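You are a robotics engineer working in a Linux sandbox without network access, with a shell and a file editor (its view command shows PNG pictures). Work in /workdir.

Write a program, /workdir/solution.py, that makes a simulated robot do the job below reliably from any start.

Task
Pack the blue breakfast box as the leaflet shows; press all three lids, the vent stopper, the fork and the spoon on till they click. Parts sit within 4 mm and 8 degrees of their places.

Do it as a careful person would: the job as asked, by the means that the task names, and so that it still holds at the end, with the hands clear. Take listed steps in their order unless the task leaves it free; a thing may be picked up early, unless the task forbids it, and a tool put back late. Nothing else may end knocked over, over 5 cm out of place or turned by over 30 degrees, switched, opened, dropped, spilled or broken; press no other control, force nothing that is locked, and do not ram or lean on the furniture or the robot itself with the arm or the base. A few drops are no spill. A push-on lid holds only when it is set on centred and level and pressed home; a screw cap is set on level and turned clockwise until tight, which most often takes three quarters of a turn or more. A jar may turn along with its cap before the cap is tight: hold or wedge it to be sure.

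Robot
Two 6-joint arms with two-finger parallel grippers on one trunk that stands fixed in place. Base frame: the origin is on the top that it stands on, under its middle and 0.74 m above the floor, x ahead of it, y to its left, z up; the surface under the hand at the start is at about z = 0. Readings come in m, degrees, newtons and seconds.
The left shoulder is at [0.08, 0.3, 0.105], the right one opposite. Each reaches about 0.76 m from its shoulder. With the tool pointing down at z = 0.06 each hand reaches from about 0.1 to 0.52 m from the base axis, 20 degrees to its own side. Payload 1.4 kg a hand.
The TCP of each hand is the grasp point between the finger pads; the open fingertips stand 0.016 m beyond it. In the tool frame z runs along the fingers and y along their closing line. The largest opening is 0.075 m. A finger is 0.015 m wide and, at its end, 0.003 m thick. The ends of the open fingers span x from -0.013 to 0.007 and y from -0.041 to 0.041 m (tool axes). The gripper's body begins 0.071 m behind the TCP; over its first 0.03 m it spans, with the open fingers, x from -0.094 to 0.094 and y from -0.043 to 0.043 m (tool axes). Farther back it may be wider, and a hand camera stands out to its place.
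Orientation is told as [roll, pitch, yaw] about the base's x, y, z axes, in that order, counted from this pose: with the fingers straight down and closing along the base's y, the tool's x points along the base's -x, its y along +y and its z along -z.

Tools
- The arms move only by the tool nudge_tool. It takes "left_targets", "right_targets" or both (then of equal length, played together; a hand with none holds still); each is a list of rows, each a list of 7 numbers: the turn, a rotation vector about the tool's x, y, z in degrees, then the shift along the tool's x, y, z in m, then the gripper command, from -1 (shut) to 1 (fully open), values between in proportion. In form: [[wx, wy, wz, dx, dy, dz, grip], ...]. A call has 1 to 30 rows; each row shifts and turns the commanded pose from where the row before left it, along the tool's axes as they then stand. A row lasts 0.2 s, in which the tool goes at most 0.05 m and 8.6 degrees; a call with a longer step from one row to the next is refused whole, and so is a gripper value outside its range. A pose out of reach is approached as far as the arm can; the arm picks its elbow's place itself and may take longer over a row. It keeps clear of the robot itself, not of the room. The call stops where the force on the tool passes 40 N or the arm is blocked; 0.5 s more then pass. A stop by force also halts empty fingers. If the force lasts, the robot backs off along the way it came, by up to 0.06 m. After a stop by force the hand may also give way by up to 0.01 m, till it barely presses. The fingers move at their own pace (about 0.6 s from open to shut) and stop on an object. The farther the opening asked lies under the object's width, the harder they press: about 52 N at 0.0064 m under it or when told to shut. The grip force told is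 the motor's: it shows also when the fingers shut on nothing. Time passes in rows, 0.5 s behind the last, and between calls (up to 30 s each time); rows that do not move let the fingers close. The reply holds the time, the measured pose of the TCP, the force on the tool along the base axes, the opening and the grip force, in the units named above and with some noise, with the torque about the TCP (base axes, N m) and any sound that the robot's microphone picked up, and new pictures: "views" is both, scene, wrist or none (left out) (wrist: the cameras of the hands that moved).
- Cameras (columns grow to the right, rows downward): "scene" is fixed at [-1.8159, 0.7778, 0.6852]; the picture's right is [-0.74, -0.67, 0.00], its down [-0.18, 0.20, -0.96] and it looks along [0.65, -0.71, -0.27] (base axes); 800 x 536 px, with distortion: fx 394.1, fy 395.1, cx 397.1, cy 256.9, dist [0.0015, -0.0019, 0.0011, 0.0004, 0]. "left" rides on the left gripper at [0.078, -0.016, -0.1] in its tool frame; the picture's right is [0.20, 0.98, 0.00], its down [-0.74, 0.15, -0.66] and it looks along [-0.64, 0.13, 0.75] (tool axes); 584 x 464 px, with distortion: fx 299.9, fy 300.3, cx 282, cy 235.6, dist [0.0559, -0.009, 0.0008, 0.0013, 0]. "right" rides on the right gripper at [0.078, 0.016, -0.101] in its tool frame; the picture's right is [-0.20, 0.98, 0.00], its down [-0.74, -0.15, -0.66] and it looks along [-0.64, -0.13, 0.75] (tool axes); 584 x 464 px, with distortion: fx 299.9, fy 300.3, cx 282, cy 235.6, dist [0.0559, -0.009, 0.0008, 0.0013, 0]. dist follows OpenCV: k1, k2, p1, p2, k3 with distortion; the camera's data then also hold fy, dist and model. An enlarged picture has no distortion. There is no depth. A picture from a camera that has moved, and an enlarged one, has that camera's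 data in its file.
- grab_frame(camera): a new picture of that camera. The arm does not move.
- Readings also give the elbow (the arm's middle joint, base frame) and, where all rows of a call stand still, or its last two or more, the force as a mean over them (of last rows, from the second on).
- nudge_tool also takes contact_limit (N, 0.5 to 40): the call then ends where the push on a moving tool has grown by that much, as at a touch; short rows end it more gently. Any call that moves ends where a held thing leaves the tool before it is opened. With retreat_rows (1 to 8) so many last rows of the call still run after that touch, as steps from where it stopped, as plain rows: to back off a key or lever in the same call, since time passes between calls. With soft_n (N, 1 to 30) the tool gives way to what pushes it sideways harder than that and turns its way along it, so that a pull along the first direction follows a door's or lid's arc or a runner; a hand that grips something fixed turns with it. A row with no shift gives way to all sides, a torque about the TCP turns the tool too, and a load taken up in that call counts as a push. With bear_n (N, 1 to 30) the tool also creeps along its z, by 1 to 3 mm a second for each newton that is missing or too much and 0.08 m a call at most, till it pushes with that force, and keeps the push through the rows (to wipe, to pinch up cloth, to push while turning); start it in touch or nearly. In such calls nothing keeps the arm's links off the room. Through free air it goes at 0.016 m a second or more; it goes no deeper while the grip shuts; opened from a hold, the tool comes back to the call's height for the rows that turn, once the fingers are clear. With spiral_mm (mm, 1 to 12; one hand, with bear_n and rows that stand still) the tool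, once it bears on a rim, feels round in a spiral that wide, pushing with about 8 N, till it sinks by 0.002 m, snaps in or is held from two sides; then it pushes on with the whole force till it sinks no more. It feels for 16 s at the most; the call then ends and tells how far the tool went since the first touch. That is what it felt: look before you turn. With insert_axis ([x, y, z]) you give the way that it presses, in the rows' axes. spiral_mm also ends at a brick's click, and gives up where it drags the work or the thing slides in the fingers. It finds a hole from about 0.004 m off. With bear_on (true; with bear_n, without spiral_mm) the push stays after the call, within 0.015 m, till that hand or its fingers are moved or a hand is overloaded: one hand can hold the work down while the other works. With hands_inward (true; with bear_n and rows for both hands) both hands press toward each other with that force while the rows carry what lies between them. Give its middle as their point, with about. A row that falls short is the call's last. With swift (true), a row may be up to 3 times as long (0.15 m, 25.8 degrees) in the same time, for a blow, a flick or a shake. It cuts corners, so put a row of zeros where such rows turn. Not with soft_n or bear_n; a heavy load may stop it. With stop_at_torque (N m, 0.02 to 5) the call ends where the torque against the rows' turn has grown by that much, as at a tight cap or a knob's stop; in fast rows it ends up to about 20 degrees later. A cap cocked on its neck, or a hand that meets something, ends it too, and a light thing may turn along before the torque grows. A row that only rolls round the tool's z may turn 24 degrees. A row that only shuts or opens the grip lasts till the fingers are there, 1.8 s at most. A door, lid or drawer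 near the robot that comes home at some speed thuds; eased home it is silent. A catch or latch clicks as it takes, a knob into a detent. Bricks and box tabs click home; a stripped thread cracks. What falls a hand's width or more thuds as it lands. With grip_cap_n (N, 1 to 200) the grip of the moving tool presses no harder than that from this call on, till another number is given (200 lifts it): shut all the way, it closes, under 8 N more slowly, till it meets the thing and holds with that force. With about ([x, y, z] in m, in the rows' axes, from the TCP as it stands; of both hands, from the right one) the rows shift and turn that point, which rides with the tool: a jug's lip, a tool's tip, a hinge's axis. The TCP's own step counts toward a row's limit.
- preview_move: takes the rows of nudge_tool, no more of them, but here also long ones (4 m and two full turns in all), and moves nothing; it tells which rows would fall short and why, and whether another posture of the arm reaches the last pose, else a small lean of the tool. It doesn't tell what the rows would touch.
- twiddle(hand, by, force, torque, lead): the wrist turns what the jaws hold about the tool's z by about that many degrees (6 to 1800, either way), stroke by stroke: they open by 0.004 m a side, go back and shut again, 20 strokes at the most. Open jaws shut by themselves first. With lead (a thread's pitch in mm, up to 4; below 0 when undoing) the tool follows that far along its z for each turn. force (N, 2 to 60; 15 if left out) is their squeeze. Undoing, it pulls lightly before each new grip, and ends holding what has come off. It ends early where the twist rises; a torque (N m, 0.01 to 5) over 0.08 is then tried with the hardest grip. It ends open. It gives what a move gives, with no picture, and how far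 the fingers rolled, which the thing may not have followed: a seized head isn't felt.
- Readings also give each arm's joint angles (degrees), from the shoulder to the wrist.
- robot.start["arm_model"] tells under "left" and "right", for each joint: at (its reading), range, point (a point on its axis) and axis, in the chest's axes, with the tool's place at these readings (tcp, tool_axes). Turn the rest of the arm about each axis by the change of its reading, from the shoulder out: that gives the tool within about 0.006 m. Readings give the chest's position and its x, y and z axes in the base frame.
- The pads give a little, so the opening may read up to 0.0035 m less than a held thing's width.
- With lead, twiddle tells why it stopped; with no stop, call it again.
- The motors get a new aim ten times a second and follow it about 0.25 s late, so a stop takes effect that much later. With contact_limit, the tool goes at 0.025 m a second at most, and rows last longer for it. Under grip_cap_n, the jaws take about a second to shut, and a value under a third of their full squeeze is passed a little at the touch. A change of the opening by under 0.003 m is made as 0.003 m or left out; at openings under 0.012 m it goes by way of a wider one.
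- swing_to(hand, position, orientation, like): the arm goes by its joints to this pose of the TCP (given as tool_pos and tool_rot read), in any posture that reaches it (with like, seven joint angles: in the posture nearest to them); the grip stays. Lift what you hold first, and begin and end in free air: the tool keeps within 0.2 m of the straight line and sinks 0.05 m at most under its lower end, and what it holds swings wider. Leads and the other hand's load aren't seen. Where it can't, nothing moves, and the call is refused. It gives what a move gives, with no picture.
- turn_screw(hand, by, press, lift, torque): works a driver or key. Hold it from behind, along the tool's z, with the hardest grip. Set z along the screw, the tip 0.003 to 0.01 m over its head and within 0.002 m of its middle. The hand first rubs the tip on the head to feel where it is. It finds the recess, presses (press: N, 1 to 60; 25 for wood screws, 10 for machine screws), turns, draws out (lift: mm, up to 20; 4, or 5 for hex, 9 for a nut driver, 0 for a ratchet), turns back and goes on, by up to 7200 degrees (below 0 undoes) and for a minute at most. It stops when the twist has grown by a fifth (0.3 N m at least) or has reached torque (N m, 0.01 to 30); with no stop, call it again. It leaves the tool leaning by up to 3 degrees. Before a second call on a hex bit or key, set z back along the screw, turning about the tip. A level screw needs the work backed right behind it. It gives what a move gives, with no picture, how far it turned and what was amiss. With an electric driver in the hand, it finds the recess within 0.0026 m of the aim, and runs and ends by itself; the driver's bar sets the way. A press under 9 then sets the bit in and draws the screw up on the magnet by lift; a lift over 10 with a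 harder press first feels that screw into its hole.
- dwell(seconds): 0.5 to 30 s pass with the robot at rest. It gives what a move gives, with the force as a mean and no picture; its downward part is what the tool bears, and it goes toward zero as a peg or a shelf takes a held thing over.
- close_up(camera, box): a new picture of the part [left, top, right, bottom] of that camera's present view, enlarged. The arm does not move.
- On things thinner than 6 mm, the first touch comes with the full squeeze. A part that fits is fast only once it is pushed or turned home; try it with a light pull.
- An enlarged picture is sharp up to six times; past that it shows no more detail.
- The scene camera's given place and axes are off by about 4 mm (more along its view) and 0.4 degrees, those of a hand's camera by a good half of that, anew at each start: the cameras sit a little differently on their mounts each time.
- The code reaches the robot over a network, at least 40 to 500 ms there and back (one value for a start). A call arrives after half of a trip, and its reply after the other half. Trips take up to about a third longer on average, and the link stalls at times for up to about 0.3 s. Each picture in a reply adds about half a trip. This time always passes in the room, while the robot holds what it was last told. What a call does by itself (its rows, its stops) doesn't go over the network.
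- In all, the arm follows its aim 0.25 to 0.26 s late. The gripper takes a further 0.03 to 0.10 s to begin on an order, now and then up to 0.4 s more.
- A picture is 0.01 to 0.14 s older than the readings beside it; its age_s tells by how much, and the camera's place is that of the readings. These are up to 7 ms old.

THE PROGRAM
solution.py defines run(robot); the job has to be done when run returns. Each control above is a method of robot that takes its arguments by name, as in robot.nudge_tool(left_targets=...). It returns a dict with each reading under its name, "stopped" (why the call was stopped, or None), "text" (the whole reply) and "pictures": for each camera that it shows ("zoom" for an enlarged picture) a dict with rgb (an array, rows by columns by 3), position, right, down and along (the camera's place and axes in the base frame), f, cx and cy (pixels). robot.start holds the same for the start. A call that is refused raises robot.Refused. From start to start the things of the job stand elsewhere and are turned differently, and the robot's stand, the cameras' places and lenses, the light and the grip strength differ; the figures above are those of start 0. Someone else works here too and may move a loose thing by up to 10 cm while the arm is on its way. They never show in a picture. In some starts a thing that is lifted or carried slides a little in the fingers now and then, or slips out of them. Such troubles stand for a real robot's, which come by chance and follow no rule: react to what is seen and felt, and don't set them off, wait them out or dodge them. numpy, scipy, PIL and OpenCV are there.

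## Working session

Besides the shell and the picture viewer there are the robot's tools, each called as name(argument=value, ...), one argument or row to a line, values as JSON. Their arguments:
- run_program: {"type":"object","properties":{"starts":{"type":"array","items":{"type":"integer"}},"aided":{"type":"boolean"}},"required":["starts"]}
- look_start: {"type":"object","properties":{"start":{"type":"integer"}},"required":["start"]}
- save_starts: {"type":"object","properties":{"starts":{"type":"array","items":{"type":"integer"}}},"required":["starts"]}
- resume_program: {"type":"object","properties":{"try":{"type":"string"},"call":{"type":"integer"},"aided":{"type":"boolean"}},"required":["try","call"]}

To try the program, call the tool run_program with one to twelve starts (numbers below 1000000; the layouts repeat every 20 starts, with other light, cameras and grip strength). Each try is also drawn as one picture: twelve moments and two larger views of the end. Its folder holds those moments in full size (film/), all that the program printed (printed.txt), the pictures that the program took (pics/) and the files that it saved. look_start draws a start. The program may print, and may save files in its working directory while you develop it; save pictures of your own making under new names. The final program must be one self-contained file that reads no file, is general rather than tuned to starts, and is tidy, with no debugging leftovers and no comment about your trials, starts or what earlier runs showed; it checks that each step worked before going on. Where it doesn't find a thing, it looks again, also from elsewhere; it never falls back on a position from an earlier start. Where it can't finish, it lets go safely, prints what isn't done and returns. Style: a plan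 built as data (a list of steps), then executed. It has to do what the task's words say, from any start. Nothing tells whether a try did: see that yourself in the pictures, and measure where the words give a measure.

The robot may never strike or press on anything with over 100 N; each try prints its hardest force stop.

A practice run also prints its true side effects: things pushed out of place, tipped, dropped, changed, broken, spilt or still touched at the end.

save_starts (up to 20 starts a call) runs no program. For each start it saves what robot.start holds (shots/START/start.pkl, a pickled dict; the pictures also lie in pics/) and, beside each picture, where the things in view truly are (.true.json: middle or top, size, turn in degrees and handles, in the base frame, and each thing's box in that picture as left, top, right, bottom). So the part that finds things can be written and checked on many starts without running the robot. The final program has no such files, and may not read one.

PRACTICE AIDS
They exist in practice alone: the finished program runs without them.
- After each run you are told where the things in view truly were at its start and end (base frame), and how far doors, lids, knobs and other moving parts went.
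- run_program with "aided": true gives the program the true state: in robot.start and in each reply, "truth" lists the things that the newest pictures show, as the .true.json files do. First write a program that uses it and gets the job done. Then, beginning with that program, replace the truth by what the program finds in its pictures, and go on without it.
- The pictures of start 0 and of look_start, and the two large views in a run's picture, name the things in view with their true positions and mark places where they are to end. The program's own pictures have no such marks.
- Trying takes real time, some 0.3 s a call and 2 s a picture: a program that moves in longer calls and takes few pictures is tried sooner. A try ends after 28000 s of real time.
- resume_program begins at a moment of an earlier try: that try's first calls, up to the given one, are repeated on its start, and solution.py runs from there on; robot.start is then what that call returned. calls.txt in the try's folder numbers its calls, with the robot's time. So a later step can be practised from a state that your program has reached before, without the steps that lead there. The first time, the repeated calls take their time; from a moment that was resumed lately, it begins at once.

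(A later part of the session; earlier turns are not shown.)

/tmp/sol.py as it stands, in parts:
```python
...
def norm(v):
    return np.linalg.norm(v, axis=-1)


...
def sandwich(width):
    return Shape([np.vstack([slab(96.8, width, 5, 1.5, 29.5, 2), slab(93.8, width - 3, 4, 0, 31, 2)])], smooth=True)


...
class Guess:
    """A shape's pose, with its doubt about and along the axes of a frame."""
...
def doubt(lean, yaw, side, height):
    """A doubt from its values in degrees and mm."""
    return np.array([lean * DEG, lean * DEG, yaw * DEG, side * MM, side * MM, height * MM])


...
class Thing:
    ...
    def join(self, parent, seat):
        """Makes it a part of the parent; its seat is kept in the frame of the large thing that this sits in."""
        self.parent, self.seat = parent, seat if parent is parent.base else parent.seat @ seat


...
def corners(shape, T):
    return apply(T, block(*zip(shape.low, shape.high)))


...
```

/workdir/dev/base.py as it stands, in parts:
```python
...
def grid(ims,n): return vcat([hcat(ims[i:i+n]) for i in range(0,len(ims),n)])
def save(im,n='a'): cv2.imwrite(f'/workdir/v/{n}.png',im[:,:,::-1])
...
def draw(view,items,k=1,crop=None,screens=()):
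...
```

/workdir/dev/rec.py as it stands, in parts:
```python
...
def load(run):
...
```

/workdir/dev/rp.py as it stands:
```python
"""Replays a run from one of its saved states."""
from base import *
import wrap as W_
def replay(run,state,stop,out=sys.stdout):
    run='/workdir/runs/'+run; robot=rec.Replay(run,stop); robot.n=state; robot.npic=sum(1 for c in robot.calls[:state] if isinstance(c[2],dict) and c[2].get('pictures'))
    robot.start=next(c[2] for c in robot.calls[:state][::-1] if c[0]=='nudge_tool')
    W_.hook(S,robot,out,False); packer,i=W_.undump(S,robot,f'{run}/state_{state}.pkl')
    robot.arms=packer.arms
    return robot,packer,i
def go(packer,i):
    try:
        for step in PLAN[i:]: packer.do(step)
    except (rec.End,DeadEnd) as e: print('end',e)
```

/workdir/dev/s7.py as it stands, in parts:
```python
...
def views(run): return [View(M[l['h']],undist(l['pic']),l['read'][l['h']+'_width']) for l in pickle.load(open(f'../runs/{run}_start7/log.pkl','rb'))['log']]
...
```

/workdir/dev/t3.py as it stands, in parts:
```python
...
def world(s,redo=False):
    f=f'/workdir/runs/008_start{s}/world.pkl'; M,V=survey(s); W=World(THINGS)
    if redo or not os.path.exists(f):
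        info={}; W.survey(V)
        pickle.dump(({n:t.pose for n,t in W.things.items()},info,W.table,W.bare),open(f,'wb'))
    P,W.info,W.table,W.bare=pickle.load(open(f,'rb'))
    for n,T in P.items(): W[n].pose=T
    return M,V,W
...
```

View /workdir/v/a.png

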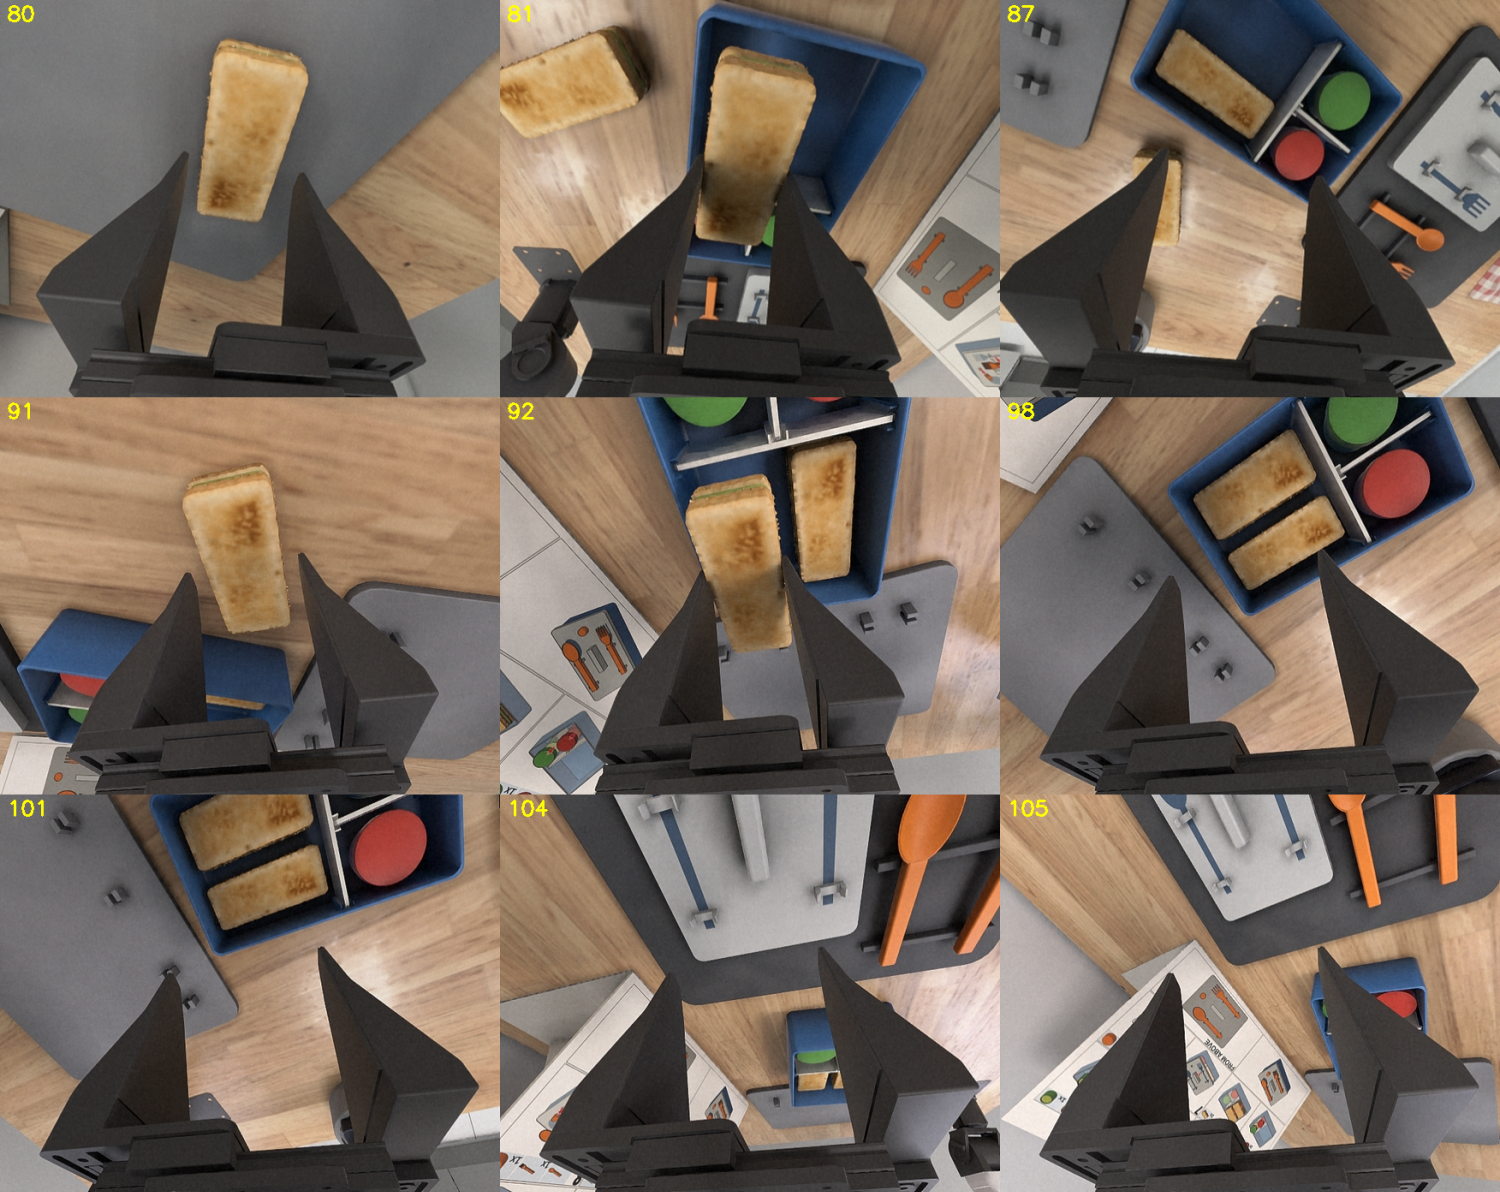

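```bash
cd /workdir; cat > dev/wid.py <<'EOF'
"""wid.py RUN state stop: the best fitting width of the step's sandwich in each picture"""
from rp import *
import io
run,state,stop=sys.argv[1],int(sys.argv[2]),int(sys.argv[3])
robot,packer,i=replay(run,state,stop,io.StringIO())
thing=packer.world[PLAN[i].part]
fit0=S.fit; seen=set(); ims=[]
def spy(views,guesses,screens=(),reach=10*MM,loose=(),hand=True):
    fit0(views,guesses,screens,reach,loose,hand)
    for g in guesses:
        if g.shape.radius>0.05 and g.shape.radius<0.06 and abs(g.shape.high[0]-0.0484)<1e-3 and robot.npic not in seen and norm(g.middle-thing.middle)<0.02:
            seen.add(robot.npic); res=[]
            for w in range(33,46):
                h=Guess(sandwich(w),g.colour,g.pose,doubt(0.3,2,3,1)); fit0(views[:1],[h],list(screens)+[(o.shape,o.pose) for o in guesses if o is not g],4*MM); res.append((h.match,w,h))
            print(robot.n,robot.npic,' '.join('%d:%.2f'%(w,m) for m,w,_ in res),flush=True)
            h=max(res,key=lambda r:r[0])[2]; ims.append(draw(views[0],[(h.shape,h.pose)],400,corners(h.shape,h.pose)))
S.fit=spy
try: packer.do(PLAN[i])
except (rec.End,DeadEnd) as e: print(e)
save(grid(ims,4))
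EOF
./py wid.py 083_start222 276 316
```

```text
279 79 33:0.28 34:0.25 35:0.24 36:0.32 37:0.58 38:0.60 39:0.58 40:0.53 41:0.78 42:0.80 43:0.79 44:0.72 45:0.59
281 80 33:0.27 34:0.27 35:0.25 36:0.56 37:0.59 38:0.60 39:0.59 40:0.53 41:0.77 42:0.87 43:0.85 44:0.71 45:0.48
293 82 33:0.54 34:0.59 35:0.60 36:0.61 37:0.68 38:0.96 39:0.97 40:1.00 41:1.00 42:0.63 43:0.53 44:0.45 45:0.40
297 84 33:0.48 34:0.45 35:0.52 36:0.56 37:0.92 38:0.98 39:0.97 40:0.96 41:0.99 42:0.97 43:0.64 44:0.35 45:0.51
302 86 33:0.32 34:0.53 35:0.53 36:0.56 37:0.96 38:0.97 39:0.98 40:0.99 41:0.99 42:0.94 43:0.51 44:0.52 45:0.53
308 87 33:0.48 34:0.51 35:0.63 36:1.00 37:1.00 38:1.00 39:1.00 40:1.00 41:0.93 42:0.48 43:0.34 44:0.26 45:0.24
311 88 33:0.92 34:0.90 35:0.89 36:0.68 37:0.73 38:0.65 39:0.52 40:0.47 41:0.39 42:0.38 43:0.33 44:0.33 45:0.69
315 89 33:0.96 34:0.96 35:0.97 36:0.96 37:0.87 38:0.64 39:0.51 40:0.42 41:0.37 42:0.36 43:0.70 44:0.73 45:0.73
```

View /workdir/v/a.png

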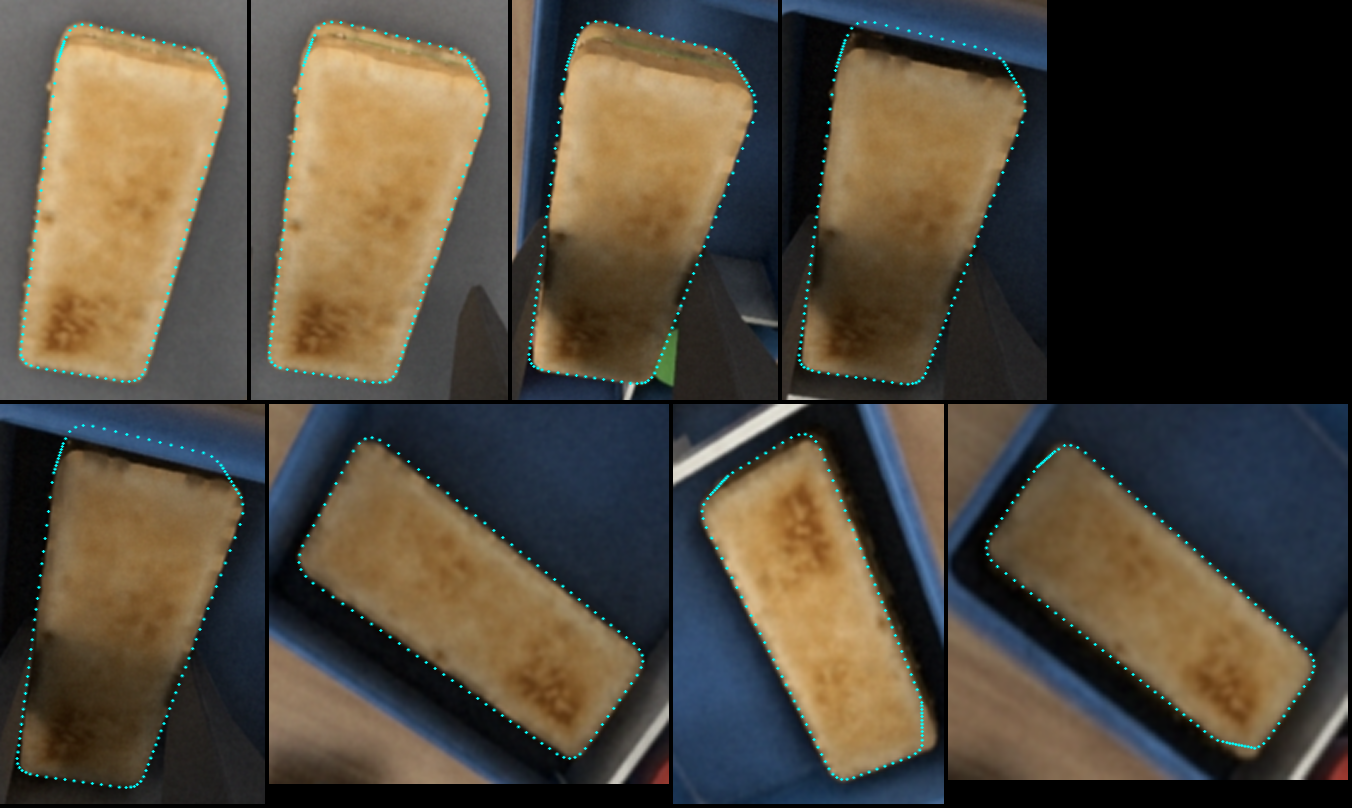

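```bash
cd /workdir; ls dev | tr '\n' ' '; ./py - <<'EOF'
import rec,numpy as np,glob
st,calls=rec.load('/workdir/runs/075_start143')
for i,(n,k,r) in enumerate(calls,1):
    if isinstance(r,dict) and r.get('truth') and i in range(290,470):
        s=[t for t in r['truth'] if 'sandwich' in t['name']]
        if s: print(i,s[0]); break
EOF
```

```text
__pycache__ base.py build.py c.py cal1.py cal2.py cl.py colstat.py d1.py d2.py dim.py e1.py e2.py e3.py e4.py e5.py e6.py ed.py errfit.py ev.py exp1.py exp2.py exp3.py fallback_063.py final.py fing.py k1.py k2.py k3.py kin.py leaf.py mot.py nstep.txt ov.py prev.pkl prevb.pkl probe.py rec.py rect.py resume.txt ribs.pkl rp.py s7.py same.py sfm.py sh.py sheet.py slim.py sp.py stub.py surv.py surveys.txt sw.py t1.py t10.py t11.py t12.py t2.py t20.py t3.py t4.py t5.py t6.py t7.py t7b.py t8.py t9.py view8.py wid.py wrap.py wt.py wt2.py x.py 290 {'name': 'toasted sandwich', 'centre': [0.405, 0.367, 0.026], 'size': [0.098, 0.044, 0.031], 'yaw': -7.0, 'tilt': 0, 'foot_top_z': [0.01, 0.041]}
```

```bash
cd /workdir; ./py - <<'EOF'
import rec,numpy as np,glob,re
for run in sorted(glob.glob('/workdir/runs/075_*')+glob.glob('/workdir/runs/065_*')):
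    st,calls=rec.load(run); steps=re.findall(r'#(\d+)/\d+ STEP (.*)',open(run+'/log.txt').read())
    a=next((int(x) for x,n in steps if n=='first sandwich'),None); b=next((int(x) for x,n in steps if n=='box lid'),len(calls))
    if a is None: continue
    out=[];last=None
    for i,(n,k,r) in enumerate(calls,1):
        if a<=i<=b and isinstance(r,dict) and r.get('truth'):
            s=sorted(tuple(round(x*1000) for x in t['size'][1:2])+tuple((k,v) for k,v in t.items() if k not in('name','centre','size','yaw','tilt','foot_top_z','box','boxes')) for t in r['truth'] if 'sandwich' in t['name'])
            if s!=last: out.append('%d:%s'%(i,s)); last=s
    print(run[-12:],' '.join(out)[-330:])
EOF
grep -n -i 'dent\|squash' dev/*.py | head
```

```text
065_start106 242:[(44,), (44,)]
065_start112 245:[(44,), (44,)]
065_start113 248:[(44,), (44,)]
065_start114 281:[(44,), (44,)]
065_start115 252:[(44,), (44,)]
065_start116 284:[(44,), (44,)]
065_start117 263:[(44,), (44,)]
065_start118 275:[(44,), (44,)]
065_start119 278:[(44,), (44,)]
065_start126 263:[(44,), (44,)]
065_start127 243:[(44,), (44,)]
075_start129 384:[(44,), (44,)]
075_start132 267:[(44,), (44,)]
075_start134 282:[(44,), (44,)]
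075_start135 298:[(44,), (44,)]
075_start138 325:[(44,), (44,)]
075_start141 311:[(44,)] 315:[(44,), (44,)] 348:[(44,)] 376:[(44,), (44,)]
075_start143 344:[(44,), (44,)]
075_start144 396:[(44,), (44,)]
075_start147 249:[(44,), (44,)]
075_start154 335:[(44,), (44,)]
075_start164 390:[(44,), (44,)]
dev/exp2.py:98:            if fin[-1][1]<0.5 and W[-1]<ask+0.2: print(ask,'DENT at',i,*res); return
dev/k3.py:18:for k,v in sorted(out.items()): v=np.array(v); print(k,len(v),'rms of sum %.2f  if independent %.2f'%(np.sqrt((v[:,0]**2).mean()),np.sqrt(v[:,1].mean())))
```

```bash
cd /workdir; ls; wc -l src/*.py; cat solution.py | head -30; df -h /workdir | tail -1
```

```text
dev
lg
mont.py
nl
pics
py
runs
shots
sm
solution.py
src
src_bak_020
src_bak_040
src_bak_079
start0
tab.py
v
   110 src/a_geom.py
   117 src/b_chain.py
   120 src/c_shape.py
   176 src/d_parts.py
    33 src/d_tint.py
   160 src/e_view.py
    84 src/f_calib.py
   298 src/g_world.py
   288 src/h_arm.py
   204 src/i_holds.py
   468 src/j_skills.py
    69 src/k_plan.py
  2127 total
import sys; sys.path.insert(0,'/workdir/dev')
from wrap import run
/dev/vda        252G   18G   64G  22% /
```

```bash
cd /workdir; cat src/h_arm.py
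```

```text
# -------------------------------------------------------------------- moving

OPEN, SLACK = 0.075, 0.8
FINGER_SKIN = FINGERS[0].skin(3 * MM)
BODY_SKIN = np.vstack([PALM.skin(15 * MM), BRACKET.skin(15 * MM)])
LINK_SKIN = LINK.skin(30 * MM)
TIPS = shift(z=16 * MM)
CLASPS = [(0, 2), (3, 2), (-3, 1.5), (2, 1.5), (-2, 1), (4, 1), (-4, 0)]
CARRY = np.radians([-18, 100, 84])
MIRROR = {'left': np.ones(6), 'right': np.array([-1, 1, 1, 1, -1, -1])}


def gaps(points, shapes, limit, table=True):
    """For each set of points, its least distance from the table and the shapes, up to a limit."""
    least = np.minimum(points[..., 2] + (not table), limit)
    low, high = points.min((0, 1)) - limit, points.max((0, 1)) + limit
    for shape, T in shapes:
        corners = apply(T, shape.corners)
        if (corners.min(0) < high).all() and (corners.max(0) > low).all():
            local = apply(inverse(T), points)
            near = ((local > shape.low - limit) & (local < shape.high + limit)).all(-1)
            least[near] = np.minimum(least[near], shape.distance(local[near]))
    return least.min(1)


class Arm:
    """One arm. Poses are true poses of the tool, as the calibrated model gives them."""

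    def __init__(self, robot, hand):
        self.robot, self.hand = robot, hand
        self.model = Model(robot.start, hand)
        self.reply = robot.start
        self.aim, self.opening = read_pose(robot.start, hand), OPEN
        self.held, self.in_hand, self.gripped, self.snapped = None, None, 0.0, False
        picture = robot.start['pictures'][hand]
        self.size, self.f = np.array(picture['rgb'].shape[1::-1]), picture['f']

    def reading(self, name):
        return self.reply[f'{self.hand}_{name}']

    @property
    def q(self):
        return self.model.chain.solve(read_pose(self.reply, self.hand))

    @property
    def tool(self):
        return self.model.tool(self.q)

    @cached_property
    def stances(self):
        """Many postures with the hand over the table, and the camera's pose in each."""
        low, high = np.radians([(-100, -60, 45, 120, -70, -110), (70, 50, 150, 200, 70, 110)])
        q = np.random.default_rng(0).uniform(low, high, (300000, 6)) * MIRROR[self.hand]
        q[:, 3] -= q[:, 1] + q[:, 2]
        wrists = self.model.chain.frames(q)[3][:, :3, 3] - self.model.chain.base
        q = q[(self.margin(q) > 4 * DEG) & (wrists[:, 0] * np.cos(q[:, 0]) + wrists[:, 1] * np.sin(q[:, 0]) > 0.08)]
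        tools = self.model.tool(q)
        high = tools[:, 2, 3] > 0.09
        return q[high], tools[high] @ self.model.mount

    def links(self, q):
        """The poses of the pieces that make up the arm from the shoulder to the wrist."""
        shoulder, elbow, end = (self.model.foot @ T for T in self.model.chain.frames(q)[:3])
        return [shoulder @ shift(z=0.15), elbow, elbow @ shift(z=0.14), end @ shift(z=-0.02)]

    def shapes(self, q=None):
        """The shapes of the arm and its load, now or in the posture q."""
        q = self.q if q is None else q
        tool = self.model.tool(q)
        load = [(self.held.kind.shape, tool @ self.in_hand)] if self.held else []
        return hand_shapes(tool, self.reading('width')) + [(BRACKET, tool)] + [(LINK, T) for T in self.links(q)] + load

    def skin(self, q, opening, load=()):
        """Points on the arm, and on its load, for each posture."""
        tool, finger = self.model.tool(q), FINGER_SKIN + np.multiply.outer(opening, [[0, 0.5, 0]])
        hand = [apply(tool, points) for points in (finger, finger * [1, -1, 1], BODY_SKIN, *load)]
        return np.concatenate(hand + [apply(T, LINK_SKIN) for T in self.links(q)], axis=1)

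    def margin(self, q):
        """How far the joints are from their limits, and the elbow from straight."""
        low, high = self.model.chain.limits.T
        straight = q[..., 2] - self.model.chain.crank - 20 * DEG
        return np.nan_to_num(np.minimum(np.minimum(q - low, high - q).min(-1), straight), nan=-1)

    def mind_load(self, slipped):
        """Keeps track of the load. After a slip the fingers get time to settle, and slack fingers are shut."""
        for opening in (self.opening, 0):
            if slipped or self.reading('gripper_force') < SLACK:
                self.opening, slipped = opening, False
                self.reply = self.robot.nudge_tool(**{self.hand + '_targets': [self.row(np.zeros(6))] * 12})
        self.held.pose = self.tool @ self.in_hand
        if self.reading('width') < 0.3 * self.gripped:
            self.held.lost, self.held = True, None
            self.rise(HOVER)
            raise Setback('the hand is empty')

    def row(self, step):
        return [*np.degrees(step[:3]).tolist(), *step[3:].tolist(), 2 * min(self.opening / OPEN, 1) - 1]

    def send(self, path, touching=False, **options):
        """Leads the tool through read poses; gives why it was stopped, if it was.

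        In free air the steps count from where the tool is, which makes up for its sag;
        in touch they count from where it was last aimed.
        """
        rows, last = [], self.aim if touching else read_pose(self.reply, self.hand)
        for T in path:
            whole = twist(inverse(last) @ T)
            count = int(max(norm(whole[:3]) / (8 * DEG), norm(whole[3:]) / 0.045)) + 1
            for i in range(count):
                rows.append(self.row(twist(inverse(untwist(whole * i / count)) @ untwist(whole * (i + 1) / count))))
            last = T
        for i in range(0, len(rows), 30):
            self.reply = self.robot.nudge_tool(**{self.hand + '_targets': rows[i:i + 30]}, **options)
            self.snapped |= any(word in str(self.reply.get('heard')) for word in ('snap', 'click'))
            stopped = self.reply['stopped']
            self.aim = read_pose(self.reply, self.hand) if stopped else last
            slipped = 'left the tool' in str(stopped)
            if self.held:
                self.mind_load(slipped)
            if slipped:
                return self.send(path[np.abs(path - self.aim).sum((1, 2)).argmin():], touching=touching, **options)
            if stopped:
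                return stopped

    def follow(self, joints, **options):
        if (self.margin(joints) < -15 * DEG).any():
            raise Setback('a pose is out of reach')
        return self.send(self.model.chain.forward(joints), **options)

    def grip(self, opening, **options):
        self.opening = opening
        return self.send([self.aim], touching=True, **options)

    def clasp(self, kind, T, width):
        """Shuts the fingers on a part, with the tool at T; tells whether they have stopped on something as wide as it.

        A soft part holds only once it has given way. Met flat, it stops the fingers too soon, so they try again aslant.
        """
        wide = self.opening
        for roll, give in CLASPS if kind.shut else CLASPS[:1]:
            if roll:
                self.grip(wide)
                self.plumb(T @ TIPS @ spin(0, roll * DEG) @ inverse(TIPS), contact_limit=15)
            for _ in range(2):
                self.grip(kind.shut * MM)
            less = width - self.reading('width')
            if less > give * MM:
                break
        most = min((14 if kind.shut else 6) * MM, 0.7 * width)
        return self.reading('gripper_force') > SLACK and -4 * MM < less < most

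    def reach_to(self, point):
        return norm(self.model.chain.base - point)

    def height_over(self, T):
        return self.tool[2, 3] - T[2, 3]

    def plumb(self, T, step=5 * MM, **options):
        """Moves the tool onto the vertical through T, and then along it to T."""
        height = self.height_over(T)
        heights = np.linspace(height, 0, int(abs(height) / step) + 2)[1:]
        return self.follow(self.model.joints(np.array([shift(z=z) @ T for z in heights])), **options)

    def above(self, T, height):
        """The pose T lifted by this height, or as far as the joints let it."""
        poses = np.array([shift(z=z) @ T for z in np.arange(height, -5 * MM, -5 * MM).clip(0)])
        return poses[np.argmax(np.r_[self.margin(self.model.joints(poses[:-1])) > 0, True])]

    def rise(self, height, step=12 * MM):
        self.plumb(self.above(self.tool, max(height, 1 * MM)), step)

    def lower(self, T, *pauses):
        """Lowers the tool gently onto T, setting it in line at each pause; gives how far above T it ends.

        Friction can stop the arm too, so a stop counts only if a short push gets no further.
        """
        for pause in [p for p in pauses if p < self.height_over(T) - 1 * MM] + [0]:
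            goal = shift(z=pause) @ T
            while self.plumb(goal, contact_limit=15) and self.height_over(goal) > 2 * MM:
                before = self.height_over(goal)
                self.plumb(shift(z=max(before - 6 * MM, 0)) @ goal)
                if before - self.height_over(goal) < 2.5 * MM or self.height_over(goal) < 2 * MM:
                    break
            if self.height_over(goal) > 3 * MM:
                self.ease()
                break
        return self.height_over(T)

    def press(self):
        """Pushes the load straight down, harder and harder, until it snaps in."""
        q, chain = self.q, self.model.chain
        wind_up = chain.wind_up(q, self.in_hand[:3, 3])
        for force in range(10, 71, 5):
            if self.snapped or self.send([chain.forward(q + force * wind_up)] * 2, touching=True):
                break
            note('press', force, twist(inverse(chain.forward(q)) @ chain.forward(self.q)))
            if self.reading('ft_force')[2] > 36:
                break
        self.ease()

    def ease(self):
        """Takes the push off."""
        self.send([read_pose(self.reply, self.hand)] * 2, touching=True)

    def roomiest(self, T, width, shapes):
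        """The opening at which the fingers, with the tool at T, are farthest from both a part and the shapes."""
        plays = np.arange(1.5, 7, 0.5) * MM
        fingers = np.array([FINGER_SKIN + [0, width / 2 + play, 0] for play in plays])
        room = gaps(apply(T, np.concatenate([fingers, fingers * [1, -1, 1]], axis=1)), shapes, 8 * MM, table=False)
        return max(width + 2 * plays[np.minimum(room, plays).argmax()], 12.5 * MM)

    def berth(self, tools):
        """How far the palm is from the nearer shoulder, and from the pole."""
        palm = (inverse(self.model.foot) @ tools)[..., :3, :] @ [-0.023, 0, -0.068, 1]
        aside = norm(np.abs(palm[..., :2]) - np.abs(self.model.chain.base[:2]))
        return np.hypot(aside, (palm[..., 2] - 0.075).clip(0)), norm(palm[..., :2])

    def cramped(self, tools):
        """Whether the robot, which keeps a wide berth of itself, might balk at any of the tool poses."""
        return np.min(self.berth(tools)) < 0.2

    def balks(self, joints):
        """The postures of a way that the robot would stop short of, numbered from its end."""
        poses = self.model.chain.forward(np.vstack([self.q, joints]))
        rows = [self.row(twist(step))[:6] + [1] for step in inverse(poses[:-1]) @ poses[1:]]
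        try:
            preview = self.robot.preview_move(**{self.hand + '_targets': rows})
        except self.robot.Refused:
            return set()
        short = re.search(r'short: row ([\d, ]+)', preview['text'])
        note('allows', self.hand, poses[-1, :3, 3] * 1000, short and short.string[:150])
        return {len(rows) - int(row) for row in short[1].split(',')} if short else set()

    def tightness(self, T):
        """A cost if the robot only just lets the tool come down on T, and inf if it doesn't."""
        around = [shift(x * MM, y * MM) @ T for x, y in ((5, 0), (0, 5), (-5, 0), (0, -5))]
        descent = [self.above(T, HOVER), self.above(T, HOVER / 2), shift(z=-4 * MM) @ T]
        joints = self.model.joints(np.array(descent + around))
        balks = self.balks(np.vstack([np.linspace(self.q, self.lifted(joints[0], 0.5), 6)[1:], joints]))
        return np.inf if balks & {4, 5, 6} else 4 * bool(balks & {0, 1, 2, 3})

    def lifted(self, q, share):
        """The posture q with the hand drawn up and in."""
        return np.r_[q[0], q[1:4] + share * (CARRY - q[1:4]), q[4:]]

    def outside(self, q, way):
        """The posture q, with the hand moved this way if it is cramped there."""
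        tool = self.model.tool(q)
        moved = self.model.joints(shift(*way) @ tool)
        return moved if any(way) and self.cramped(tool) and self.margin(moved) > 0 else q

    def route(self, goal, shapes):
        """A way through joint space that keeps clear of the shapes and the robot, lifted as far as that takes."""
        load = [apply(self.in_hand, self.held.kind.shape.skin(10 * MM))] if self.held else []
        start, pace, routes = self.q, 0.05 if self.held else 0.09, []
        opening = max(self.opening, self.reading('width'))
        for way, lift in product([(0, 0, 0), (0.12, 0, 0.02), (0.06, 0, 0.12)], (0, 0.1, 0.2, 0.35, 0.6, 1)):
            first, last = self.outside(start, way), self.outside(goal, way)
            corners = [start, first, self.lifted(first, lift), self.lifted(last, lift), last, goal]
            path = np.vstack([np.linspace(a, b, int(np.abs(b - a).max() / pace) + 2)[1:]
                              for a, b in zip(corners, corners[1:]) if (a != b).any()])
            if any(np.array_equal(path, tried) for _, tried in routes):
                continue
            room = gaps(self.skin(np.vstack([start, path]), opening, load), shapes, 30 * MM)
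            steps = np.arange(len(room))
            wanted = np.minimum(np.minimum(room[0] + 4 * MM * steps, room[-1] + 4 * MM * steps[::-1]), 28 * MM)
            spare = (room - wanted).min() + 3 * MM
            if self.cramped(self.model.tool(path)) and self.balks(path[::-(len(path) // 30 + 1)][::-1]) - {0}:
                spare = min(spare, 0) - 25 * MM
            routes.append((spare, path))
            if spare > 0:
                break
        return max(routes, key=lambda route: route[0])[1]

    def look(self, points=None):
        """A picture, enlarged to the points if there are any."""
        low, high = np.zeros(2), self.size
        if points is not None:
            local = apply(inverse(self.tool @ self.model.mount), points)
            pixels = local[:, :2] / local[:, 2:].clip(1e-3) * self.f + self.size / 2
            half = self.size * np.clip((np.ptp(pixels, axis=0) / self.size).max() / 2 + 0.06, 0.15, 0.5)
            middle = np.clip((pixels.min(0) + pixels.max(0)) / 2, half, self.size - half)
            low, high = middle - half, middle + half
        picture = self.robot.close_up(camera=self.hand, box=np.r_[low, high].astype(int).tolist())['pictures']['zoom']
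        return View(self.model, self.q, self.reading('width'), picture)
```

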